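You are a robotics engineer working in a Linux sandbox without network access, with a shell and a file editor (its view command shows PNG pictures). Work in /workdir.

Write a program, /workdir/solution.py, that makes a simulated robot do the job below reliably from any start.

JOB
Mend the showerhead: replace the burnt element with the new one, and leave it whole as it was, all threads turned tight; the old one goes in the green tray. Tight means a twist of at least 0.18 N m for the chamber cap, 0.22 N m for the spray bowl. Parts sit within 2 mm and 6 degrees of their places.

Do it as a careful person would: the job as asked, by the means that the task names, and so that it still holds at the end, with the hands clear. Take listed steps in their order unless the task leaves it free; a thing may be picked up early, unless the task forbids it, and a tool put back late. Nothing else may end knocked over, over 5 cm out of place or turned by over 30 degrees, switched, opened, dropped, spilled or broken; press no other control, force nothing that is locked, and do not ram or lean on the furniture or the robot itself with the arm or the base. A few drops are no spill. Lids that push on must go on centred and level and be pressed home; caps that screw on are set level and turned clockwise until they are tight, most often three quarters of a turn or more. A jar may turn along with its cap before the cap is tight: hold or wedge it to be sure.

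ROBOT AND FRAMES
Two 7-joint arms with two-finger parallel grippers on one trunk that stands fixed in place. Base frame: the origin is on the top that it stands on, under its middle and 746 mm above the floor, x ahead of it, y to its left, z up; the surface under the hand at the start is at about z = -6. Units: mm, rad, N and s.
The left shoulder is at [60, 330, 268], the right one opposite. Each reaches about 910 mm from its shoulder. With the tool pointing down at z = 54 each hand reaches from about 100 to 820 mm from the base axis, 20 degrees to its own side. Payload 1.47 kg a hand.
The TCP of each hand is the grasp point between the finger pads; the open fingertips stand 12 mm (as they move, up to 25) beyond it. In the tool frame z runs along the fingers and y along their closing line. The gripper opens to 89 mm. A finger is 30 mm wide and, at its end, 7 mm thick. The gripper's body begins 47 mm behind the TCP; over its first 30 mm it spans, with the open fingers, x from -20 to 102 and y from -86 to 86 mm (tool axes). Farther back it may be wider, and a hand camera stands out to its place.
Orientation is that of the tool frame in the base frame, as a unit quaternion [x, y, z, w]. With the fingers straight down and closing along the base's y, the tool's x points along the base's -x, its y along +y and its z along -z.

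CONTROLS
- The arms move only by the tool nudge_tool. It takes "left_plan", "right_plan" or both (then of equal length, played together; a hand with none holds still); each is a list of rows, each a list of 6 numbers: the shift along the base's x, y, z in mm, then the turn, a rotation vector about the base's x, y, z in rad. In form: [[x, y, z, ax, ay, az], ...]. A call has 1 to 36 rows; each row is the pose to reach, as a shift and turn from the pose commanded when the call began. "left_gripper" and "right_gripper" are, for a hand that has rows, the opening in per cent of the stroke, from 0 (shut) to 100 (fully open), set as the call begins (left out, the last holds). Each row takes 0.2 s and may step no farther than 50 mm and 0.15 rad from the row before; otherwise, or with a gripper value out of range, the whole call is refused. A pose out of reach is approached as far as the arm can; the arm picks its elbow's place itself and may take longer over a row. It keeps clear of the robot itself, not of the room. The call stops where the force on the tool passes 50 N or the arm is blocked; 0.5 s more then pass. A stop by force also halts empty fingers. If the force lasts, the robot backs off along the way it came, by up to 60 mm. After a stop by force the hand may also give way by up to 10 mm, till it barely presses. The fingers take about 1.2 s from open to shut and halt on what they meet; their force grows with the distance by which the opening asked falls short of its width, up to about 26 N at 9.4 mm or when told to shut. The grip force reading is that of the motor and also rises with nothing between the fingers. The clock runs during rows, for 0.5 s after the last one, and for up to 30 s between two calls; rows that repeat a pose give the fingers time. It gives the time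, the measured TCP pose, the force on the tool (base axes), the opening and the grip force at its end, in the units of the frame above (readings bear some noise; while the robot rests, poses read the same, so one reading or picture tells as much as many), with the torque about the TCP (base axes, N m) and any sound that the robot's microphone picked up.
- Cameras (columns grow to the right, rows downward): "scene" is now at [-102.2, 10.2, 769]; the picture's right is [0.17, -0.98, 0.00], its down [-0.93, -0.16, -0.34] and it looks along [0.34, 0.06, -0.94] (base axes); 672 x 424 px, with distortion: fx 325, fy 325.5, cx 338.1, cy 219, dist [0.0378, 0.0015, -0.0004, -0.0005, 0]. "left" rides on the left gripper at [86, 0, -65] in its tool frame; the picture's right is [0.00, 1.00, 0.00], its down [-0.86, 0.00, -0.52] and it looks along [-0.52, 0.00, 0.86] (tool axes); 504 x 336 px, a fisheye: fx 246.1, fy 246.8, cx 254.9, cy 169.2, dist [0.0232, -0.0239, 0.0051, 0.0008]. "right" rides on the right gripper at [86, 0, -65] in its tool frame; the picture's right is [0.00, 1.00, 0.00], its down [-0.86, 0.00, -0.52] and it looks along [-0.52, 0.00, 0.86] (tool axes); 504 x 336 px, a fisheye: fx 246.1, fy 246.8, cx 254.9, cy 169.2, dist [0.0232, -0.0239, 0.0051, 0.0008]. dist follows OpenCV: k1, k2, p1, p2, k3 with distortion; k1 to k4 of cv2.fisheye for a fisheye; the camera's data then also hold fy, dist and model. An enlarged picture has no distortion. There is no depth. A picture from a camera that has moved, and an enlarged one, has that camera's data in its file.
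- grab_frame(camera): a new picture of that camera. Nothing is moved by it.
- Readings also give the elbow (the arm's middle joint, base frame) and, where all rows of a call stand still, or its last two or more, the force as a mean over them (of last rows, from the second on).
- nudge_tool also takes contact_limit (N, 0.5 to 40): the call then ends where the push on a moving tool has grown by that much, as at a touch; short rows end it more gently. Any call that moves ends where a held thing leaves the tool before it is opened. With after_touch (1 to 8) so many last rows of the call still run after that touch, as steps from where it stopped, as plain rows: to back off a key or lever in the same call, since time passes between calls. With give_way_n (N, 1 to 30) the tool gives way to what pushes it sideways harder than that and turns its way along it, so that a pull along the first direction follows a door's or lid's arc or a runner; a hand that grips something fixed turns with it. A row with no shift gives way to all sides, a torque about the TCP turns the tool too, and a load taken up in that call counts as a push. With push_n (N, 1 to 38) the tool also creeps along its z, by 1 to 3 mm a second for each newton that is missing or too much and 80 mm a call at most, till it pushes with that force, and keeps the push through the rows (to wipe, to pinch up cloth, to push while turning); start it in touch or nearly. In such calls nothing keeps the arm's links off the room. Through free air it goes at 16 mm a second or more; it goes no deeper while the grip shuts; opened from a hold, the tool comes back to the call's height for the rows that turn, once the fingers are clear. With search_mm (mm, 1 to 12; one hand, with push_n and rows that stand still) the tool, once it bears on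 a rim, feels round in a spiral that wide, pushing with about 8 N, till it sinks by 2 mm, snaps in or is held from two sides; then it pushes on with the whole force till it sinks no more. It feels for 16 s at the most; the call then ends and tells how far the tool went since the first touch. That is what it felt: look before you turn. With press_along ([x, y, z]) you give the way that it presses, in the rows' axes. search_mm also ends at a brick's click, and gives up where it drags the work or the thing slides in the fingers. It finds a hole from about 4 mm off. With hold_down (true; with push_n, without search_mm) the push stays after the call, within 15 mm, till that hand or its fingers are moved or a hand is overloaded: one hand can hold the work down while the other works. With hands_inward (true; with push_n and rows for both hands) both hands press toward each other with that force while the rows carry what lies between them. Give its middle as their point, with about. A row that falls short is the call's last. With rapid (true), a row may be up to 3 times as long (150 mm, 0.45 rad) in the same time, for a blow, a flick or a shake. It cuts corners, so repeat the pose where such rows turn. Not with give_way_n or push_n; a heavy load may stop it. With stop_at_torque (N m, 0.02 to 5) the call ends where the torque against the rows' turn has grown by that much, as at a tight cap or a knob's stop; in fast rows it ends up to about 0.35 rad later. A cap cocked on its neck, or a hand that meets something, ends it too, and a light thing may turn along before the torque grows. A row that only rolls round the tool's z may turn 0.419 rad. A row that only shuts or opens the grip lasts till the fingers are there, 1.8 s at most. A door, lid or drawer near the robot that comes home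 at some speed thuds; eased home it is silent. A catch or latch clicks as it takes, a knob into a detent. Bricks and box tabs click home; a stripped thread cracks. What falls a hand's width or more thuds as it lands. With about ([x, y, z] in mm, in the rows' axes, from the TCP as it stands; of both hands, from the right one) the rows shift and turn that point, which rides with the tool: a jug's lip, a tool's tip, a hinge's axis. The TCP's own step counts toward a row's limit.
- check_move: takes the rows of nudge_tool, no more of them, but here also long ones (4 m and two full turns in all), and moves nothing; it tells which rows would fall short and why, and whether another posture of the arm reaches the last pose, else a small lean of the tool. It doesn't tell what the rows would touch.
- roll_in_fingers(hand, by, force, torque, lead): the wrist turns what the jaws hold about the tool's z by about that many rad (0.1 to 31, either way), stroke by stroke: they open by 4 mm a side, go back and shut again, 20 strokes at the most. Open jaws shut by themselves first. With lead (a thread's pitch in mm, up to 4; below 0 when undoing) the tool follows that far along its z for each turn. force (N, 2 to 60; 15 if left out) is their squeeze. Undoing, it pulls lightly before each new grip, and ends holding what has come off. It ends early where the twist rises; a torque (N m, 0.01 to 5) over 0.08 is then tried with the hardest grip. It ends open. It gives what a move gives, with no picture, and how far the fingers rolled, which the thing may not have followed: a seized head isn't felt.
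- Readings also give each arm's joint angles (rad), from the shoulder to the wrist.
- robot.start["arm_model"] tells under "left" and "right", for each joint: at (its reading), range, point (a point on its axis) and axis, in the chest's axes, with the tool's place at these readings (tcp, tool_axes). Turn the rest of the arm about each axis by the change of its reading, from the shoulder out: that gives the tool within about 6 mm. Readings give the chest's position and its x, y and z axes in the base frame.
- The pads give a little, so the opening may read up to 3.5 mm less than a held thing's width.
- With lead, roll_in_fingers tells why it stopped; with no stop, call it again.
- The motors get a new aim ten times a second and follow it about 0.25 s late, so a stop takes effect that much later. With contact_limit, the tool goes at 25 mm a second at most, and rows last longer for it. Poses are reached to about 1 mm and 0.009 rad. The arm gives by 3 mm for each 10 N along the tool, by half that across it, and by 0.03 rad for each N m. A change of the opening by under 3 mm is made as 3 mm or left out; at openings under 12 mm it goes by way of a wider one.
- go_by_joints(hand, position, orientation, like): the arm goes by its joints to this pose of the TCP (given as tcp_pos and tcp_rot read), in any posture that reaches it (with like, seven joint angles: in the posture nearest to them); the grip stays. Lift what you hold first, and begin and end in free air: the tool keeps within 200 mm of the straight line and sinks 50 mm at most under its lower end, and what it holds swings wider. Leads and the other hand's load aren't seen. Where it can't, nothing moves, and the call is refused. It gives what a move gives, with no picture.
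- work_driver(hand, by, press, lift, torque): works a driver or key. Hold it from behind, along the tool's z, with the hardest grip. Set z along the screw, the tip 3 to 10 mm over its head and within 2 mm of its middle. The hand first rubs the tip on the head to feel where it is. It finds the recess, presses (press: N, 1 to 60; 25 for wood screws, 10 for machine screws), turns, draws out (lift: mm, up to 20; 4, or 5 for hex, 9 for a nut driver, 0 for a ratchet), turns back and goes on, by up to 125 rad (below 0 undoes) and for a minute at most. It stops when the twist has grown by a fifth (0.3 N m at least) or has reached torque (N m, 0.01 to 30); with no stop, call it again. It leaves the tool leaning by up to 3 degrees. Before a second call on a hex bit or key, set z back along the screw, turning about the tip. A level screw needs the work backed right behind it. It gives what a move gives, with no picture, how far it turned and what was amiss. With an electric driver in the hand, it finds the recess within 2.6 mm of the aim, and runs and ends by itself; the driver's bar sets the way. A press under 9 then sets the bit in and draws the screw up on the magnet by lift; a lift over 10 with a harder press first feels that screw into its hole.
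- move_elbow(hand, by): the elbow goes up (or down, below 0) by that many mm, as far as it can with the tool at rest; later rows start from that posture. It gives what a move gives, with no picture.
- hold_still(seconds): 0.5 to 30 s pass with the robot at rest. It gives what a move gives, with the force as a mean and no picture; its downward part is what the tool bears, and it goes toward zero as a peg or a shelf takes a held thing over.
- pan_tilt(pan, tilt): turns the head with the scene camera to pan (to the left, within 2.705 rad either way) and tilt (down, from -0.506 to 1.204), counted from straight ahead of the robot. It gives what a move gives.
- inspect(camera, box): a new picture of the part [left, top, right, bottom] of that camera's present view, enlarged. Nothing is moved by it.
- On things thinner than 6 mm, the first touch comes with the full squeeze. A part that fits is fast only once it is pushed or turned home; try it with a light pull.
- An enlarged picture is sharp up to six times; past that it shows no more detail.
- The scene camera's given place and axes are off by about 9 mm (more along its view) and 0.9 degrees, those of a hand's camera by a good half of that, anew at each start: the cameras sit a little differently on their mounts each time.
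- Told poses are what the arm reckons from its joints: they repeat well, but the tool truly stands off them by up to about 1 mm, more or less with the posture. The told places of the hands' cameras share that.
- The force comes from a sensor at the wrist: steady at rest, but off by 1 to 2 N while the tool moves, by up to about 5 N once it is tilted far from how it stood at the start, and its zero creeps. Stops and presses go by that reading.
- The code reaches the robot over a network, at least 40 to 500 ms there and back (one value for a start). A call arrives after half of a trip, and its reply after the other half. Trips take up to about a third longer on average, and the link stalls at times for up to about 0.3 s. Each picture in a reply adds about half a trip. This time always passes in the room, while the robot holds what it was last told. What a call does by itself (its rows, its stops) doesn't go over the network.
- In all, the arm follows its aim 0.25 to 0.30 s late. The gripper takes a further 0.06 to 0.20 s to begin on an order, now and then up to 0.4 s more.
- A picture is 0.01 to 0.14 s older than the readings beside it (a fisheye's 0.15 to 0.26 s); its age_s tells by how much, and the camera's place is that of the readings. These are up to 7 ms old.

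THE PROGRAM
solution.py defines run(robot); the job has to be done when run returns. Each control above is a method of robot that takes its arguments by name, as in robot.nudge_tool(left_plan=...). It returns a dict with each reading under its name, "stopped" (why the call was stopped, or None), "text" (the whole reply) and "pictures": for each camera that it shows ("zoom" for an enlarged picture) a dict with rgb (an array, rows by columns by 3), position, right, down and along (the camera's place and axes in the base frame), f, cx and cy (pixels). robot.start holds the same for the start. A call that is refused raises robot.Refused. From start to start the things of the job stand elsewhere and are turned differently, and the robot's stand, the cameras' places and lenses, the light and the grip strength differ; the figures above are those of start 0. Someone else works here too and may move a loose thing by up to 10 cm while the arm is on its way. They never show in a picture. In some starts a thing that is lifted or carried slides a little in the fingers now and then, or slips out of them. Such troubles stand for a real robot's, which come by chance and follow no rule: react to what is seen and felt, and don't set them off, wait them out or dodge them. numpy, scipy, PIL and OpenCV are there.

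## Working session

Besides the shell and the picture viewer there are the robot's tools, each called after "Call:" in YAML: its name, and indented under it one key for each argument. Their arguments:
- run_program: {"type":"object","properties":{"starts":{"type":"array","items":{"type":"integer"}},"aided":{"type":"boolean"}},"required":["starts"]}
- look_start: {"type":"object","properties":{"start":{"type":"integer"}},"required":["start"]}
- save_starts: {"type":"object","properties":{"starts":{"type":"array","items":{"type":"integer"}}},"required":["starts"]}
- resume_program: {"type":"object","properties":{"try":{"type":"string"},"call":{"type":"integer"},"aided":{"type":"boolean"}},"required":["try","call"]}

Start 0 reads:
clock: 0.0
left_tcp_pos: [339.5, 195.0, 359.2]
left_tcp_rot: [0.0, 1.0, 0.0, 0.0]
left_force: [-0.3, 0.0, 0.2]
left_wrist_torque: [-0.01, -0.04, 0.0]
left_gripper_width: 88.7
left_grasp_force: 0.0
left_joint angles: [1.251, -0.689, -0.527, 2.161, -0.326, 1.6, -2.321]
left_elbow: [37.0, 482.0, 522.9]
right_tcp_pos: [387.5, -54.5, 337.8]
right_tcp_rot: [0.0, 1.0, 0.0, 0.0]
right_force: [0.0, 0.0, 0.0]
right_wrist_torque: [0.0, 0.0, 0.0]
right_gripper_width: 88.7
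right_grasp_force: 0.0
right_joint angles: [0.63, -0.173, 0.063, 1.911, 0.01, 1.403, -2.452]
right_elbow: [59.0, -327.0, 566.0]
chest position: [-0.1, -0.1, 268.0]
chest axes: [[1.0, 0.0002, 0.0], [-0.0002, 1.0, 0.0], [0.0, 0.0, 1.0]]
head pan, tilt: [0.175, 1.222]
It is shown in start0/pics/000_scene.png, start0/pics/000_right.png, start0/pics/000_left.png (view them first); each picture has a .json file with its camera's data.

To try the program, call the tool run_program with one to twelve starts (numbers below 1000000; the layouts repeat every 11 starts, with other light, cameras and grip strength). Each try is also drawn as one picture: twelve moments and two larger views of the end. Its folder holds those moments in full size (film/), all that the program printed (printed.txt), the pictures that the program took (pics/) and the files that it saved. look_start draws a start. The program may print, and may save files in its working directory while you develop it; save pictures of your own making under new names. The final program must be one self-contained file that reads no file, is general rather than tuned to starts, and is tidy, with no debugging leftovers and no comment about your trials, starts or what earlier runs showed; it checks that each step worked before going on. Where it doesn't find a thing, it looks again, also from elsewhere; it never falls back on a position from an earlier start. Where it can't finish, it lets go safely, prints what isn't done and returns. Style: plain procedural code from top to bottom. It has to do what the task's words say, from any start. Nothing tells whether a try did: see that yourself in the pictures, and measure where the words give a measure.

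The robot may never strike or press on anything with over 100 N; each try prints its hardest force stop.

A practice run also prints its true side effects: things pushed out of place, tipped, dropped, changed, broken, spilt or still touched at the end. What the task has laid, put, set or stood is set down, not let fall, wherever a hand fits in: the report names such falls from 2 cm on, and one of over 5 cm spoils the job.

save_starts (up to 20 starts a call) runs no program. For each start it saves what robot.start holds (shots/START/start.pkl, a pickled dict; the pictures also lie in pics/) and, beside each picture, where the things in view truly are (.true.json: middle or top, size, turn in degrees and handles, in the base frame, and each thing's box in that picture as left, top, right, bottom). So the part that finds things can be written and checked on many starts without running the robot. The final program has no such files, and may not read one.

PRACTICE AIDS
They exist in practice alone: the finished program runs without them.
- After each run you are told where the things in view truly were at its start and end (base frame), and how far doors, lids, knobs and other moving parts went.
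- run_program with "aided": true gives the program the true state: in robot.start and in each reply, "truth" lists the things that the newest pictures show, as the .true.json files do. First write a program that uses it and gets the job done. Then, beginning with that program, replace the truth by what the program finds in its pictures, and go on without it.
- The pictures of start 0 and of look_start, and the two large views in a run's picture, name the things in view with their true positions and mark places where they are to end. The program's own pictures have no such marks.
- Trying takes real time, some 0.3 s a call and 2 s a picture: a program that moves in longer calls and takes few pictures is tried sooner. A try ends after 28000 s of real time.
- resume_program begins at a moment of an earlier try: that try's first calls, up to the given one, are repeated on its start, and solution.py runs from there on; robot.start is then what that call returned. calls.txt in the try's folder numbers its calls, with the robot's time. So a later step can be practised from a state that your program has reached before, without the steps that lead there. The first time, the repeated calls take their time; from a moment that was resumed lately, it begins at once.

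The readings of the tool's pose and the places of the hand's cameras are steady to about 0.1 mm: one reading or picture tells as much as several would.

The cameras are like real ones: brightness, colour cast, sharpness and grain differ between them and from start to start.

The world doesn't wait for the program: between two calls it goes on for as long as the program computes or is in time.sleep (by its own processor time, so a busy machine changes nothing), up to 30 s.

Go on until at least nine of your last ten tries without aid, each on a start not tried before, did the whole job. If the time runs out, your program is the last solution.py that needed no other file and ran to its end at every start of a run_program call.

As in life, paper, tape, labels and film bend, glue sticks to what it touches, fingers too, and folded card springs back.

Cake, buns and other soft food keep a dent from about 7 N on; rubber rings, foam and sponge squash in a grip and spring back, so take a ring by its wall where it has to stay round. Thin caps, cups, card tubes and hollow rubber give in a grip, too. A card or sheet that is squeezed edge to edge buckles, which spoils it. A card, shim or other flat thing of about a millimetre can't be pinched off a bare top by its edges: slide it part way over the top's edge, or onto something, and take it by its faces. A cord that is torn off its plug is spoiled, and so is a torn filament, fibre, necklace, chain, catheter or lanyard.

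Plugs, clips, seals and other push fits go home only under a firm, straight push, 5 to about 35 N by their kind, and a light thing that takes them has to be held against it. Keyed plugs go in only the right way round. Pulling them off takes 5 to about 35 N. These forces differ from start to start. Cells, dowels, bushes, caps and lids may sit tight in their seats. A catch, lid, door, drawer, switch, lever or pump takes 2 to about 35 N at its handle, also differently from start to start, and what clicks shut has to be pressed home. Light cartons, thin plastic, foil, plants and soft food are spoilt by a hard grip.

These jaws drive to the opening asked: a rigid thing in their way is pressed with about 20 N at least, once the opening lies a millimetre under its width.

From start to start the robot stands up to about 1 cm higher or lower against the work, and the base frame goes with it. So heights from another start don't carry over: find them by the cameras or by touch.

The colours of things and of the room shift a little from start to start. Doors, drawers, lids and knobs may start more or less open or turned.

```bash
cd /workdir && ls -laR . | head -50 && cat start0/pics/*.json
```

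```text
.:
total 16
drwxr-xr-x  4 agent agent 4096 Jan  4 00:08 .
drwxr-xr-x 22 root  root  4096 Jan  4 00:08 ..
drwxr-xr-x  2 agent agent 4096 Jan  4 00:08 pics
drwxr-xr-x  3 agent agent 4096 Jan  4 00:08 start0

./pics:
total 8
drwxr-xr-x 2 agent agent 4096 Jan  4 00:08 .
drwxr-xr-x 4 agent agent 4096 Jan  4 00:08 ..

./start0:
total 12
drwxr-xr-x 3 agent agent 4096 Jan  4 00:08 .
drwxr-xr-x 4 agent agent 4096 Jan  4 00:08 ..
drwxr-xr-x 2 agent agent 4096 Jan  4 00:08 pics

./start0/pics:
total 832
drwxr-xr-x 2 agent agent   4096 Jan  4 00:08 .
drwxr-xr-x 3 agent agent   4096 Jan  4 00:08 ..
-rw-r--r-- 1 agent agent    269 Jan  1  1970 000_left.json
-rw-r--r-- 1 agent agent 261718 Jan  1  1970 000_left.png
-rw-r--r-- 1 agent agent    265 Jan  1  1970 000_right.json
-rw-r--r-- 1 agent agent 204498 Jan  1  1970 000_right.png
-rw-r--r-- 1 agent agent    273 Jan  1  1970 000_scene.json
-rw-r--r-- 1 agent agent 364078 Jan  1  1970 000_scene.png
{"position": [253.3, 194.2, 423.4], "right": [-0.0001, 1.0, 0.0013], "down": [0.8557, -0.0007, 0.5174], "along": [0.5174, 0.0011, -0.8557], "f": 246.1, "cx": 254.9, "cy": 169.2, "fy": 246.8, "dist": [0.0232, -0.0239, 0.0051, 0.0008], "model": "fisheye", "age_s": 0.187}{"position": [301.1, -54.7, 401.9], "right": [0.0004, 1.0, 0.0002], "down": [0.8559, -0.0004, 0.5172], "along": [0.5172, 0.0, -0.8559], "f": 246.1, "cx": 254.9, "cy": 169.2, "fy": 246.8, "dist": [0.0232, -0.0239, 0.0051, 0.0008], "model": "fisheye", "age_s": 0.212}{"position": [-102.2, 10.2, 769.0], "right": [0.1735, -0.9848, 0.0], "down": [-0.9252, -0.163, -0.3426], "along": [0.3374, 0.0595, -0.9395], "f": 325.0, "cx": 338.1, "cy": 219.0, "fy": 325.5, "dist": [0.0378, 0.0015, -0.0004, -0.0005, 0], "model": "radial", "age_s": 0.032}
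```

View /workdir/start0/pics/000_scene.png

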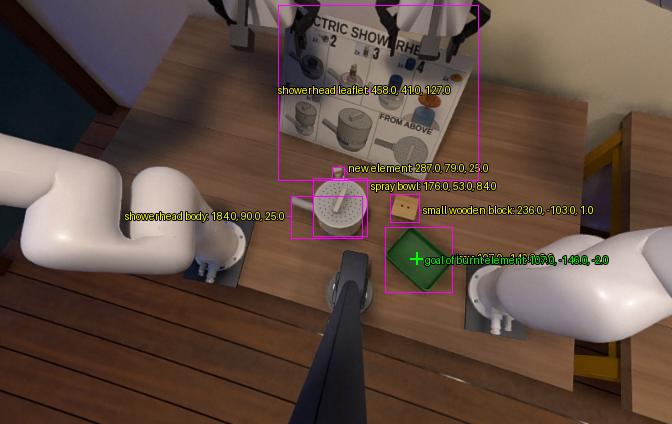

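View /workdir/start0/pics/000_right.png

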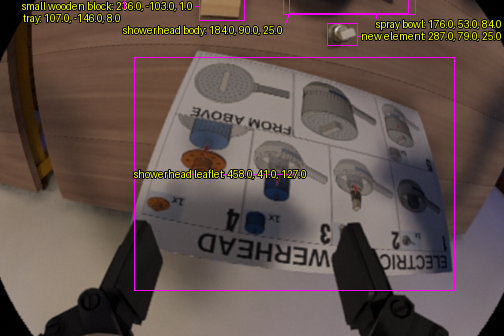

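View /workdir/start0/pics/000_left.png

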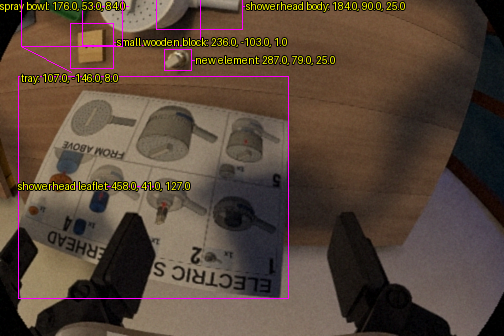

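Call:
save_starts:
  starts: [0,1,2,3,4,5,6,7,8,9,10,11,12,13,14,15,16,17,18,19]

```text
shots/0: start.pkl, pics/000_scene.true.json, pics/000_right.true.json, pics/000_left.true.json
shots/1: start.pkl, pics/000_scene.true.json, pics/000_right.true.json, pics/000_left.true.json
shots/2: start.pkl, pics/000_scene.true.json, pics/000_right.true.json, pics/000_left.true.json
shots/3: start.pkl, pics/000_scene.true.json, pics/000_right.true.json, pics/000_left.true.json
shots/4: start.pkl, pics/000_scene.true.json, pics/000_right.true.json, pics/000_left.true.json
shots/5: start.pkl, pics/000_scene.true.json, pics/000_right.true.json, pics/000_left.true.json
shots/6: start.pkl, pics/000_scene.true.json, pics/000_right.true.json, pics/000_left.true.json
shots/7: start.pkl, pics/000_scene.true.json, pics/000_right.true.json, pics/000_left.true.json
shots/8: start.pkl, pics/000_scene.true.json, pics/000_right.true.json, pics/000_left.true.json
shots/9: start.pkl, pics/000_scene.true.json, pics/000_right.true.json, pics/000_left.true.json
shots/10: start.pkl, pics/000_scene.true.json, pics/000_right.true.json, pics/000_left.true.json
shots/11: start.pkl, pics/000_scene.true.json, pics/000_right.true.json, pics/000_left.true.json
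shots/12: start.pkl, pics/000_scene.true.json, pics/000_right.true.json, pics/000_left.true.json
shots/13: start.pkl, pics/000_scene.true.json, pics/000_right.true.json, pics/000_left.true.json
shots/14: start.pkl, pics/000_scene.true.json, pics/000_right.true.json, pics/000_left.true.json
shots/15: start.pkl, pics/000_scene.true.json, pics/000_right.true.json, pics/000_left.true.json
shots/16: start.pkl, pics/000_scene.true.json, pics/000_right.true.json, pics/000_left.true.json
shots/17: start.pkl, pics/000_scene.true.json, pics/000_right.true.json, pics/000_left.true.json
shots/18: start.pkl, pics/000_scene.true.json, pics/000_right.true.json, pics/000_left.true.json
shots/19: start.pkl, pics/000_scene.true.json, pics/000_right.true.json, pics/000_left.true.json
```

Call:
look_start:
  start: 1

```text
clock: 0.0
left_tcp_pos: [330.1, 450.5, 368.6]
left_tcp_rot: [0.0, 1.0, 0.0, 0.001]
left_force: [0.0, -0.1, 0.1]
left_wrist_torque: [0.01, 0.0, 0.0]
left_gripper_width: 88.9
left_grasp_force: 0.0
left_joint angles: [-0.661, -0.616, 0.161, 2.178, 0.093, 1.573, 2.613]
left_elbow: [-35.0, 244.9, 537.0]
right_tcp_pos: [389.3, 43.3, 317.3]
right_tcp_rot: [0.001, 1.0, 0.0, 0.0]
right_force: [0.0, 0.0, 0.0]
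right_wrist_torque: [0.0, -0.01, 0.0]
right_gripper_width: 88.9
right_grasp_force: 0.0
right_joint angles: [0.745, 0.063, 0.106, 1.71, -0.007, 1.368, -2.288]
right_elbow: [108.1, -278.1, 557.0]
chest position: [0.0, 0.2, 268.0]
chest axes: [[1.0, -0.0003, 0.0], [0.0003, 1.0, 0.0], [0.0, 0.0, 1.0]]
head pan, tilt: [-0.248, 1.251]
pictures: runs/002_start1/pics/000_scene.png, runs/002_start1/pics/000_right.png, runs/002_start1/pics/000_left.png
```

```bash
cd /workdir && cat shots/0/pics/000_scene.true.json; echo; for i in $(seq 0 19); do echo == $i; python3 -c "
import json
d=json.load(open('shots/$i/pics/000_scene.true.json'))
for t in (d if isinstance(d,list) else d.get('things',d)): print(t)
"; done; nproc; free -g; python3 -c "import cv2,scipy,numpy;print(cv2.__version__,scipy.__version__,numpy.__version__)"; pip list 2>/dev/null
```

```text
{"time_s": 0.0, "things": [{"name": "showerhead body", "centre": [184.0, 90.0, 25.0], "size": [185.0, 108.0, 62.0], "yaw": -102.0, "tilt": 0, "foot_top_z": [-6.0, 56.0], "box": [291, 196, 362, 238]}, {"name": "new element", "centre": [287.0, 79.0, 25.0], "size": [32.0, 32.0, 62.0], "yaw": -155.0, "tilt": 0, "foot_top_z": [-6.0, 56.0], "box": [332, 167, 344, 180]}, {"name": "spray bowl", "centre": [176.0, 53.0, 84.0], "size": [118.0, 118.0, 89.0], "yaw": -102.0, "tilt": 0, "foot_top_z": [39.0, 128.0], "box": [313, 178, 367, 236]}, {"name": "green tray", "top": [107.0, -146.0, -2.0], "size": [120.0, 90.0], "yaw": -124.0}, {"name": "showerhead leaflet", "centre": [458.0, 41.0, 127.0], "size": [420.0, 193.0, 265.0], "yaw": -102.0, "tilt": 0, "foot_top_z": [-6.0, 260.0], "box": [278, 5, 478, 180]}, {"name": "small wooden block", "centre": [236.0, -103.0, 1.0], "size": [60.0, 60.0, 14.0], "yaw": -97.0, "tilt": 0, "foot_top_z": [-6.0,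 8.0], "box": [390, 194, 419, 222]}, {"name": "tray", "centre": [107.0, -146.0, 8.0], "size": [130.0, 100.0, 28.0], "yaw": -124.0, "tilt": 0, "foot_top_z": [-6.0, 22.0], "box": [385, 227, 452, 292]}]}
== 0
{'name': 'showerhead body', 'centre': [184.0, 90.0, 25.0], 'size': [185.0, 108.0, 62.0], 'yaw': -102.0, 'tilt': 0, 'foot_top_z': [-6.0, 56.0], 'box': [291, 196, 362, 238]}
{'name': 'new element', 'centre': [287.0, 79.0, 25.0], 'size': [32.0, 32.0, 62.0], 'yaw': -155.0, 'tilt': 0, 'foot_top_z': [-6.0, 56.0], 'box': [332, 167, 344, 180]}
{'name': 'spray bowl', 'centre': [176.0, 53.0, 84.0], 'size': [118.0, 118.0, 89.0], 'yaw': -102.0, 'tilt': 0, 'foot_top_z': [39.0, 128.0], 'box': [313, 178, 367, 236]}
{'name': 'green tray', 'top': [107.0, -146.0, -2.0], 'size': [120.0, 90.0], 'yaw': -124.0}
{'name': 'showerhead leaflet', 'centre': [458.0, 41.0, 127.0], 'size': [420.0, 193.0, 265.0], 'yaw': -102.0, 'tilt': 0, 'foot_top_z': [-6.0, 260.0], 'box': [278, 5, 478, 180]}
{'name': 'small wooden block', 'centre': [236.0, -103.0, 1.0], 'size': [60.0, 60.0, 14.0], 'yaw': -97.0, 'tilt': 0, 'foot_top_z': [-6.0, 8.0], 'box': [390, 194, 419, 222]}
{'name': 'tray', 'centre': [107.0, -146.0, 8.0], 'size': [130.0, 100.0, 28.0], 'yaw': -124.0, 'tilt': 0, 'foot_top_z': [-6.0, 22.0], 'box': [385, 227, 452, 292]}
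== 1
{'name': 'showerhead body', 'centre': [159.0, 169.0, 29.0], 'size': [185.0, 108.0, 62.0], 'yaw': -87.0, 'tilt': 0, 'foot_top_z': [-2.0, 60.0], 'box': [204, 213, 276, 244]}
{'name': 'new element', 'centre': [149.0, -9.0, 29.0], 'size': [32.0, 32.0, 62.0], 'yaw': -130.0, 'tilt': 0, 'foot_top_z': [-2.0, 60.0], 'box': [304, 207, 316, 223]}
{'name': 'spray bowl', 'centre': [162.0, 130.0, 87.0], 'size': [118.0, 118.0, 89.0], 'yaw': -87.0, 'tilt': 0, 'foot_top_z': [43.0, 132.0], 'box': [219, 188, 276, 243]}
{'name': 'green tray', 'top': [42.0, -146.0, 2.0], 'size': [120.0, 90.0], 'yaw': -136.0}
{'name': 'showerhead leaflet', 'centre': [465.0, 109.0, 130.0], 'size': [420.0, 193.0, 265.0], 'yaw': -105.0, 'tilt': 0, 'foot_top_z': [-2.0, 263.0], 'box': [114, 29, 320, 160]}
{'name': 'small wooden block', 'centre': [224.0, -88.0, 5.0], 'size': [60.0, 60.0, 14.0], 'yaw': -97.0, 'tilt': 0, 'foot_top_z': [-2.0, 12.0], 'box': [319, 174, 344, 199]}
== 2
{'name': 'showerhead body', 'centre': [137.0, 131.0, 24.0], 'size': [185.0, 108.0, 62.0], 'yaw': -102.0, 'tilt': 0, 'foot_top_z': [-7.0, 55.0], 'box': [217, 260, 296, 290]}
{'name': 'new element', 'centre': [341.0, -84.0, 24.0], 'size': [32.0, 32.0, 62.0], 'yaw': 23.0, 'tilt': 0, 'foot_top_z': [-7.0, 55.0], 'box': [325, 166, 337, 185]}
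{'name': 'spray bowl', 'centre': [129.0, 94.0, 83.0], 'size': [118.0, 118.0, 89.0], 'yaw': -102.0, 'tilt': 0, 'foot_top_z': [38.0, 127.0], 'box': [237, 229, 296, 289]}
{'name': 'green tray', 'top': [60.0, -163.0, -3.0], 'size': [120.0, 90.0], 'yaw': -120.0}
{'name': 'showerhead leaflet', 'centre': [439.0, 200.0, 126.0], 'size': [420.0, 193.0, 265.0], 'yaw': -97.0, 'tilt': 0, 'foot_top_z': [-7.0, 258.0], 'box': [88, 69, 300, 203]}
{'name': 'small wooden block', 'centre': [233.0, -58.0, 0.0], 'size': [60.0, 60.0, 14.0], 'yaw': -92.0, 'tilt': 0, 'foot_top_z': [-7.0, 7.0], 'box': [316, 205, 342, 231]}
== 3
{'name': 'showerhead body', 'centre': [125.0, 134.0, 27.0], 'size': [185.0, 108.0, 62.0], 'yaw': -89.0, 'tilt': 0, 'foot_top_z': [-4.0, 58.0], 'box': [220, 225, 301, 255]}
{'name': 'new element', 'centre': [141.0, -9.0, 27.0], 'size': [32.0, 32.0, 62.0], 'yaw': -161.0, 'tilt': 0, 'foot_top_z': [-4.0, 58.0], 'box': [314, 208, 328, 226]}
{'name': 'spray bowl', 'centre': [126.0, 96.0, 86.0], 'size': [118.0, 118.0, 89.0], 'yaw': -89.0, 'tilt': 0, 'foot_top_z': [42.0, 131.0], 'box': [240, 194, 300, 254]}
{'name': 'green tray', 'top': [8.0, -147.0, 0.0], 'size': [120.0, 90.0], 'yaw': -94.0}
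{'name': 'showerhead leaflet', 'centre': [460.0, 124.0, 129.0], 'size': [420.0, 193.0, 265.0], 'yaw': -100.0, 'tilt': 0, 'foot_top_z': [-4.0, 262.0], 'box': [105, 5, 330, 152]}
{'name': 'small wooden block', 'centre': [204.0, -76.0, 3.0], 'size': [60.0, 60.0, 14.0], 'yaw': -96.0, 'tilt': 0, 'foot_top_z': [-4.0, 10.0], 'box': [330, 177, 357, 204]}
== 4
{'name': 'showerhead body', 'centre': [223.0, 275.0, 25.0], 'size': [185.0, 108.0, 62.0], 'yaw': -137.0, 'tilt': 0, 'foot_top_z': [-6.0, 56.0], 'box': [253, 193, 296, 251]}
{'name': 'new element', 'centre': [370.0, -56.0, 25.0], 'size': [32.0, 32.0, 62.0], 'yaw': -91.0, 'tilt': 0, 'foot_top_z': [-6.0, 56.0], 'box': [395, 189, 408, 208]}
{'name': 'spray bowl', 'centre': [194.0, 249.0, 83.0], 'size': [118.0, 118.0, 89.0], 'yaw': -137.0, 'tilt': 0, 'foot_top_z': [39.0, 128.0], 'box': [245, 194, 296, 249]}
{'name': 'green tray', 'top': [139.0, -124.0, -2.0], 'size': [120.0, 90.0], 'yaw': -92.0}
{'name': 'showerhead leaflet', 'centre': [484.0, 226.0, 126.0], 'size': [420.0, 193.0, 265.0], 'yaw': -95.0, 'tilt': 0, 'foot_top_z': [-6.0, 259.0], 'box': [234, 43, 397, 197]}
{'name': 'small wooden block', 'centre': [246.0, 11.0, 1.0], 'size': [60.0, 60.0, 14.0], 'yaw': -96.0, 'tilt': 0, 'foot_top_z': [-6.0, 8.0], 'box': [354, 223, 382, 252]}
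{'name': 'tray', 'centre': [139.0, -124.0, 8.0], 'size': [130.0, 100.0, 28.0], 'yaw': -92.0, 'tilt': 0, 'foot_top_z': [-6.0, 22.0], 'box': [384, 262, 445, 316]}
== 5
{'name': 'showerhead body', 'centre': [172.0, 202.0, 24.0], 'size': [185.0, 108.0, 62.0], 'yaw': -88.0, 'tilt': 0, 'foot_top_z': [-7.0, 55.0], 'box': [234, 206, 298, 226]}
{'name': 'new element', 'centre': [44.0, 118.0, 24.0], 'size': [32.0, 32.0, 62.0], 'yaw': -129.0, 'tilt': 0, 'foot_top_z': [-7.0, 55.0], 'box': [286, 247, 299, 260]}
{'name': 'spray bowl', 'centre': [174.0, 164.0, 82.0], 'size': [118.0, 118.0, 89.0], 'yaw': -88.0, 'tilt': 0, 'foot_top_z': [38.0, 127.0], 'box': [249, 176, 298, 225]}
{'name': 'green tray', 'top': [86.0, -144.0, -3.0], 'size': [120.0, 90.0], 'yaw': -62.0}
{'name': 'showerhead leaflet', 'centre': [424.0, 138.0, 125.0], 'size': [420.0, 193.0, 265.0], 'yaw': -78.0, 'tilt': 0, 'foot_top_z': [-7.0, 258.0], 'box': [185, 41, 364, 177]}
{'name': 'small wooden block', 'centre': [205.0, -11.0, 0.0], 'size': [60.0, 60.0, 14.0], 'yaw': -96.0, 'tilt': 0, 'foot_top_z': [-7.0, 7.0], 'box': [328, 191, 350, 213]}
== 6
{'name': 'showerhead body', 'centre': [176.0, 152.0, 27.0], 'size': [185.0, 108.0, 62.0], 'yaw': -60.0, 'tilt': 0, 'foot_top_z': [-4.0, 58.0], 'box': [266, 230, 341, 250]}
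{'name': 'new element', 'centre': [178.0, 2.0, 27.0], 'size': [32.0, 32.0, 62.0], 'yaw': 89.0, 'tilt': 0, 'foot_top_z': [-4.0, 58.0], 'box': [358, 233, 371, 251]}
{'name': 'spray bowl', 'centre': [195.0, 118.0, 85.0], 'size': [118.0, 118.0, 89.0], 'yaw': -60.0, 'tilt': 0, 'foot_top_z': [41.0, 130.0], 'box': [289, 189, 342, 247]}
{'name': 'green tray', 'top': [50.0, -175.0, 0.0], 'size': [120.0, 90.0], 'yaw': -119.0}
{'name': 'showerhead leaflet', 'centre': [443.0, -52.0, 128.0], 'size': [420.0, 193.0, 265.0], 'yaw': -92.0, 'tilt': 0, 'foot_top_z': [-4.0, 261.0], 'box': [315, 51, 525, 205]}
{'name': 'small wooden block', 'centre': [236.0, -142.0, 3.0], 'size': [60.0, 60.0, 14.0], 'yaw': -93.0, 'tilt': 0, 'foot_top_z': [-4.0, 10.0], 'box': [411, 219, 439, 248]}
== 7
{'name': 'showerhead body', 'centre': [165.0, 142.0, 30.0], 'size': [185.0, 108.0, 62.0], 'yaw': -52.0, 'tilt': 0, 'foot_top_z': [-1.0, 61.0], 'box': [298, 221, 357, 235]}
{'name': 'new element', 'centre': [104.0, -15.0, 30.0], 'size': [32.0, 32.0, 62.0], 'yaw': 155.0, 'tilt': 0, 'foot_top_z': [-1.0, 61.0], 'box': [366, 251, 378, 261]}
{'name': 'spray bowl', 'centre': [189.0, 111.0, 89.0], 'size': [118.0, 118.0, 89.0], 'yaw': -52.0, 'tilt': 0, 'foot_top_z': [44.0, 133.0], 'box': [319, 187, 362, 234]}
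{'name': 'green tray', 'top': [74.0, -152.0, 3.0], 'size': [120.0, 90.0], 'yaw': -104.0}
{'name': 'showerhead leaflet', 'centre': [388.0, 128.0, 132.0], 'size': [420.0, 193.0, 265.0], 'yaw': -88.0, 'tilt': 0, 'foot_top_z': [-1.0, 265.0], 'box': [285, 75, 448, 208]}
{'name': 'small wooden block', 'centre': [213.0, -25.0, 6.0], 'size': [60.0, 60.0, 14.0], 'yaw': -88.0, 'tilt': 0, 'foot_top_z': [-1.0, 13.0], 'box': [372, 215, 396, 238]}
== 8
{'name': 'showerhead body', 'centre': [104.0, 179.0, 31.0], 'size': [185.0, 108.0, 62.0], 'yaw': -88.0, 'tilt': 0, 'foot_top_z': [0.0, 62.0], 'box': [276, 204, 335, 233]}
{'name': 'new element', 'centre': [193.0, 37.0, 31.0], 'size': [32.0, 32.0, 62.0], 'yaw': 49.0, 'tilt': 0, 'foot_top_z': [0.0, 62.0], 'box': [352, 191, 362, 204]}
{'name': 'spray bowl', 'centre': [106.0, 140.0, 89.0], 'size': [118.0, 118.0, 89.0], 'yaw': -88.0, 'tilt': 0, 'foot_top_z': [45.0, 134.0], 'box': [293, 185, 336, 231]}
{'name': 'green tray', 'top': [85.0, -127.0, 4.0], 'size': [120.0, 90.0], 'yaw': -86.0}
{'name': 'showerhead leaflet', 'centre': [385.0, 37.0, 132.0], 'size': [420.0, 193.0, 265.0], 'yaw': -85.0, 'tilt': 0, 'foot_top_z': [0.0, 265.0], 'box': [304, 56, 477, 186]}
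== 9
{'name': 'showerhead body', 'centre': [122.0, -173.0, 26.0], 'size': [185.0, 108.0, 62.0], 'yaw': -91.0, 'tilt': 0, 'foot_top_z': [-5.0, 57.0], 'box': [283, 248, 350, 280]}
{'name': 'new element', 'centre': [229.0, -469.0, 26.0], 'size': [32.0, 32.0, 62.0], 'yaw': 48.0, 'tilt': 0, 'foot_top_z': [-5.0, 57.0], 'box': [368, 147, 377, 162]}
{'name': 'spray bowl', 'centre': [121.0, -211.0, 84.0], 'size': [118.0, 118.0, 89.0], 'yaw': -91.0, 'tilt': 0, 'foot_top_z': [40.0, 129.0], 'box': [300, 204, 354, 262]}
{'name': 'green tray', 'top': [90.0, -531.0, -1.0], 'size': [120.0, 90.0], 'yaw': -89.0}
{'name': 'showerhead leaflet', 'centre': [433.0, -107.0, 127.0], 'size': [420.0, 193.0, 265.0], 'yaw': -78.0, 'tilt': 0, 'foot_top_z': [-5.0, 260.0], 'box': [74, 49, 303, 268]}
== 10
{'name': 'showerhead body', 'centre': [147.0, -132.0, 24.0], 'size': [185.0, 108.0, 62.0], 'yaw': 90.0, 'tilt': 0, 'foot_top_z': [-7.0, 55.0], 'box': [357, 240, 423, 261]}
{'name': 'new element', 'centre': [140.0, 18.0, 24.0], 'size': [32.0, 32.0, 62.0], 'yaw': 32.0, 'tilt': 0, 'foot_top_z': [-7.0, 55.0], 'box': [332, 236, 342, 251]}
{'name': 'spray bowl', 'centre': [147.0, -93.0, 82.0], 'size': [118.0, 118.0, 89.0], 'yaw': 90.0, 'tilt': 0, 'foot_top_z': [38.0, 127.0], 'box': [357, 210, 403, 260]}
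{'name': 'green tray', 'top': [193.0, 136.0, -3.0], 'size': [120.0, 90.0], 'yaw': 55.0}
== 11
{'name': 'showerhead body', 'centre': [184.0, 90.0, 25.0], 'size': [185.0, 108.0, 62.0], 'yaw': -102.0, 'tilt': 0, 'foot_top_z': [-6.0, 56.0], 'box': [286, 258, 345, 291]}
{'name': 'new element', 'centre': [287.0, 79.0, 25.0], 'size': [32.0, 32.0, 62.0], 'yaw': -155.0, 'tilt': 0, 'foot_top_z': [-6.0, 56.0], 'box': [319, 231, 329, 243]}
{'name': 'spray bowl', 'centre': [176.0, 53.0, 83.0], 'size': [118.0, 118.0, 89.0], 'yaw': -102.0, 'tilt': 0, 'foot_top_z': [39.0, 128.0], 'box': [305, 242, 349, 289]}
{'name': 'green tray', 'top': [107.0, -146.0, -2.0], 'size': [120.0, 90.0], 'yaw': -124.0}
{'name': 'showerhead leaflet', 'centre': [458.0, 41.0, 126.0], 'size': [420.0, 193.0, 265.0], 'yaw': -102.0, 'tilt': 0, 'foot_top_z': [-6.0, 259.0], 'box': [275, 118, 421, 239]}
{'name': 'small wooden block', 'centre': [236.0, -103.0, 1.0], 'size': [60.0, 60.0, 14.0], 'yaw': -97.0, 'tilt': 0, 'foot_top_z': [-6.0, 8.0], 'box': [368, 250, 390, 273]}
{'name': 'tray', 'centre': [107.0, -146.0, 8.0], 'size': [130.0, 100.0, 28.0], 'yaw': -124.0, 'tilt': 0, 'foot_top_z': [-6.0, 22.0], 'box': [367, 277, 423, 334]}
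== 12
{'name': 'showerhead body', 'centre': [159.0, 169.0, 26.0], 'size': [185.0, 108.0, 62.0], 'yaw': -87.0, 'tilt': 0, 'foot_top_z': [-5.0, 57.0], 'box': [214, 217, 287, 244]}
{'name': 'new element', 'centre': [149.0, -9.0, 26.0], 'size': [32.0, 32.0, 62.0], 'yaw': -130.0, 'tilt': 0, 'foot_top_z': [-5.0, 57.0], 'box': [314, 209, 326, 226]}
{'name': 'spray bowl', 'centre': [162.0, 130.0, 84.0], 'size': [118.0, 118.0, 89.0], 'yaw': -87.0, 'tilt': 0, 'foot_top_z': [40.0, 129.0], 'box': [230, 189, 285, 242]}
{'name': 'green tray', 'top': [42.0, -146.0, -1.0], 'size': [120.0, 90.0], 'yaw': -136.0}
{'name': 'showerhead leaflet', 'centre': [465.0, 109.0, 127.0], 'size': [420.0, 193.0, 265.0], 'yaw': -105.0, 'tilt': 0, 'foot_top_z': [-5.0, 260.0], 'box': [136, 29, 333, 162]}
{'name': 'small wooden block', 'centre': [224.0, -88.0, 2.0], 'size': [60.0, 60.0, 14.0], 'yaw': -97.0, 'tilt': 0, 'foot_top_z': [-5.0, 9.0], 'box': [331, 177, 354, 201]}
== 13
{'name': 'showerhead body', 'centre': [137.0, 131.0, 31.0], 'size': [185.0, 108.0, 62.0], 'yaw': -102.0, 'tilt': 0, 'foot_top_z': [0.0, 62.0], 'box': [239, 237, 313, 265]}
{'name': 'new element', 'centre': [341.0, -84.0, 31.0], 'size': [32.0, 32.0, 62.0], 'yaw': 23.0, 'tilt': 0, 'foot_top_z': [0.0, 62.0], 'box': [342, 152, 354, 170]}
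{'name': 'spray bowl', 'centre': [129.0, 94.0, 89.0], 'size': [118.0, 118.0, 89.0], 'yaw': -102.0, 'tilt': 0, 'foot_top_z': [45.0, 134.0], 'box': [259, 207, 313, 263]}
{'name': 'green tray', 'top': [60.0, -163.0, 4.0], 'size': [120.0, 90.0], 'yaw': -120.0}
{'name': 'showerhead leaflet', 'centre': [439.0, 200.0, 132.0], 'size': [420.0, 193.0, 265.0], 'yaw': -97.0, 'tilt': 0, 'foot_top_z': [0.0, 265.0], 'box': [134, 55, 318, 180]}
{'name': 'small wooden block', 'centre': [233.0, -58.0, 7.0], 'size': [60.0, 60.0, 14.0], 'yaw': -92.0, 'tilt': 0, 'foot_top_z': [0.0, 14.0], 'box': [332, 189, 357, 213]}
== 14
{'name': 'showerhead body', 'centre': [125.0, 134.0, 24.0], 'size': [185.0, 108.0, 62.0], 'yaw': -89.0, 'tilt': 0, 'foot_top_z': [-7.0, 55.0], 'box': [237, 224, 313, 248]}
{'name': 'new element', 'centre': [141.0, -9.0, 24.0], 'size': [32.0, 32.0, 62.0], 'yaw': -161.0, 'tilt': 0, 'foot_top_z': [-7.0, 55.0], 'box': [326, 208, 338, 224]}
{'name': 'spray bowl', 'centre': [126.0, 96.0, 83.0], 'size': [118.0, 118.0, 89.0], 'yaw': -89.0, 'tilt': 0, 'foot_top_z': [38.0, 127.0], 'box': [258, 190, 312, 246]}
{'name': 'green tray', 'top': [8.0, -147.0, -3.0], 'size': [120.0, 90.0], 'yaw': -94.0}
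{'name': 'showerhead leaflet', 'centre': [460.0, 124.0, 126.0], 'size': [420.0, 193.0, 265.0], 'yaw': -100.0, 'tilt': 0, 'foot_top_z': [-7.0, 258.0], 'box': [153, 12, 352, 153]}
{'name': 'small wooden block', 'centre': [204.0, -76.0, 0.0], 'size': [60.0, 60.0, 14.0], 'yaw': -96.0, 'tilt': 0, 'foot_top_z': [-7.0, 7.0], 'box': [343, 181, 367, 205]}
== 15
{'name': 'showerhead body', 'centre': [223.0, 275.0, 23.0], 'size': [185.0, 108.0, 62.0], 'yaw': -137.0, 'tilt': 0, 'foot_top_z': [-8.0, 54.0], 'box': [252, 163, 298, 226]}
{'name': 'new element', 'centre': [370.0, -56.0, 23.0], 'size': [32.0, 32.0, 62.0], 'yaw': -91.0, 'tilt': 0, 'foot_top_z': [-8.0, 54.0], 'box': [404, 162, 418, 182]}
{'name': 'spray bowl', 'centre': [194.0, 249.0, 82.0], 'size': [118.0, 118.0, 89.0], 'yaw': -137.0, 'tilt': 0, 'foot_top_z': [37.0, 126.0], 'box': [242, 165, 297, 223]}
{'name': 'green tray', 'top': [139.0, -124.0, -4.0], 'size': [120.0, 90.0], 'yaw': -92.0}
{'name': 'showerhead leaflet', 'centre': [484.0, 226.0, 125.0], 'size': [420.0, 193.0, 265.0], 'yaw': -95.0, 'tilt': 0, 'foot_top_z': [-8.0, 257.0], 'box': [233, -1, 417, 171]}
{'name': 'small wooden block', 'centre': [246.0, 11.0, -1.0], 'size': [60.0, 60.0, 14.0], 'yaw': -96.0, 'tilt': 0, 'foot_top_z': [-8.0, 6.0], 'box': [359, 199, 390, 229]}
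== 16
{'name': 'showerhead body', 'centre': [172.0, 202.0, 25.0], 'size': [185.0, 108.0, 62.0], 'yaw': -88.0, 'tilt': 0, 'foot_top_z': [-6.0, 56.0], 'box': [210, 206, 282, 231]}
{'name': 'new element', 'centre': [44.0, 118.0, 25.0], 'size': [32.0, 32.0, 62.0], 'yaw': -129.0, 'tilt': 0, 'foot_top_z': [-6.0, 56.0], 'box': [272, 252, 287, 267]}
{'name': 'spray bowl', 'centre': [173.0, 164.0, 84.0], 'size': [118.0, 118.0, 89.0], 'yaw': -88.0, 'tilt': 0, 'foot_top_z': [39.0, 128.0], 'box': [226, 174, 282, 229]}
{'name': 'green tray', 'top': [86.0, -144.0, -2.0], 'size': [120.0, 90.0], 'yaw': -62.0}
{'name': 'showerhead leaflet', 'centre': [424.0, 138.0, 127.0], 'size': [420.0, 193.0, 265.0], 'yaw': -78.0, 'tilt': 0, 'foot_top_z': [-6.0, 260.0], 'box': [141, 17, 352, 178]}
{'name': 'small wooden block', 'centre': [205.0, -11.0, 1.0], 'size': [60.0, 60.0, 14.0], 'yaw': -96.0, 'tilt': 0, 'foot_top_z': [-6.0, 8.0], 'box': [317, 188, 341, 212]}
== 17
{'name': 'showerhead body', 'centre': [176.0, 152.0, 23.0], 'size': [185.0, 108.0, 62.0], 'yaw': -60.0, 'tilt': 0, 'foot_top_z': [-8.0, 54.0], 'box': [221, 234, 297, 272]}
{'name': 'new element', 'centre': [178.0, 2.0, 23.0], 'size': [32.0, 32.0, 62.0], 'yaw': 89.0, 'tilt': 0, 'foot_top_z': [-8.0, 54.0], 'box': [318, 230, 331, 248]}
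{'name': 'spray bowl', 'centre': [195.0, 118.0, 82.0], 'size': [118.0, 118.0, 89.0], 'yaw': -60.0, 'tilt': 0, 'foot_top_z': [37.0, 126.0], 'box': [237, 196, 296, 257]}
{'name': 'green tray', 'top': [50.0, -175.0, -4.0], 'size': [120.0, 90.0], 'yaw': -119.0}
{'name': 'showerhead leaflet', 'centre': [443.0, -52.0, 125.0], 'size': [420.0, 193.0, 265.0], 'yaw': -92.0, 'tilt': 0, 'foot_top_z': [-8.0, 258.0], 'box': [232, 46, 440, 182]}
{'name': 'small wooden block', 'centre': [236.0, -142.0, -1.0], 'size': [60.0, 60.0, 14.0], 'yaw': -93.0, 'tilt': 0, 'foot_top_z': [-8.0, 6.0], 'box': [368, 203, 395, 228]}
== 18
{'name': 'showerhead body', 'centre': [165.0, 142.0, 30.0], 'size': [185.0, 108.0, 62.0], 'yaw': -52.0, 'tilt': 0, 'foot_top_z': [-1.0, 61.0], 'box': [267, 213, 324, 242]}
{'name': 'new element', 'centre': [104.0, -15.0, 30.0], 'size': [32.0, 32.0, 62.0], 'yaw': 155.0, 'tilt': 0, 'foot_top_z': [-1.0, 61.0], 'box': [341, 237, 351, 247]}
{'name': 'spray bowl', 'centre': [189.0, 111.0, 89.0], 'size': [118.0, 118.0, 89.0], 'yaw': -52.0, 'tilt': 0, 'foot_top_z': [44.0, 133.0], 'box': [280, 183, 324, 230]}
{'name': 'green tray', 'top': [74.0, -152.0, 3.0], 'size': [120.0, 90.0], 'yaw': -104.0}
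{'name': 'showerhead leaflet', 'centre': [388.0, 128.0, 132.0], 'size': [420.0, 193.0, 265.0], 'yaw': -88.0, 'tilt': 0, 'foot_top_z': [-1.0, 265.0], 'box': [214, 85, 379, 188]}
{'name': 'small wooden block', 'centre': [213.0, -25.0, 6.0], 'size': [60.0, 60.0, 14.0], 'yaw': -88.0, 'tilt': 0, 'foot_top_z': [-1.0, 13.0], 'box': [341, 202, 359, 221]}
== 19
{'name': 'showerhead body', 'centre': [104.0, 179.0, 24.0], 'size': [185.0, 108.0, 62.0], 'yaw': -88.0, 'tilt': 0, 'foot_top_z': [-7.0, 55.0], 'box': [261, 212, 339, 252]}
{'name': 'new element', 'centre': [193.0, 37.0, 24.0], 'size': [32.0, 32.0, 62.0], 'yaw': 49.0, 'tilt': 0, 'foot_top_z': [-7.0, 55.0], 'box': [361, 196, 374, 214]}
{'name': 'spray bowl', 'centre': [106.0, 140.0, 82.0], 'size': [118.0, 118.0, 89.0], 'yaw': -88.0, 'tilt': 0, 'foot_top_z': [38.0, 127.0], 'box': [284, 189, 341, 250]}
{'name': 'green tray', 'top': [85.0, -127.0, -3.0], 'size': [120.0, 90.0], 'yaw': -86.0}
{'name': 'showerhead leaflet', 'centre': [385.0, 37.0, 125.0], 'size': [420.0, 193.0, 265.0], 'yaw': -85.0, 'tilt': 0, 'foot_top_z': [-7.0, 258.0], 'box': [297, 25, 522, 189]}
{'name': 'small wooden block', 'centre': [213.0, -81.0, 0.0], 'size': [60.0, 60.0, 14.0], 'yaw': -84.0, 'tilt': 0, 'foot_top_z': [-7.0, 7.0], 'box': [403, 199, 432, 228]}
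2
               total        used        free      shared  buff/cache   available
Mem:               3           0           3           0           0           3
Swap:              0           0           0
4.12.0 1.16.1 2.3.5
```

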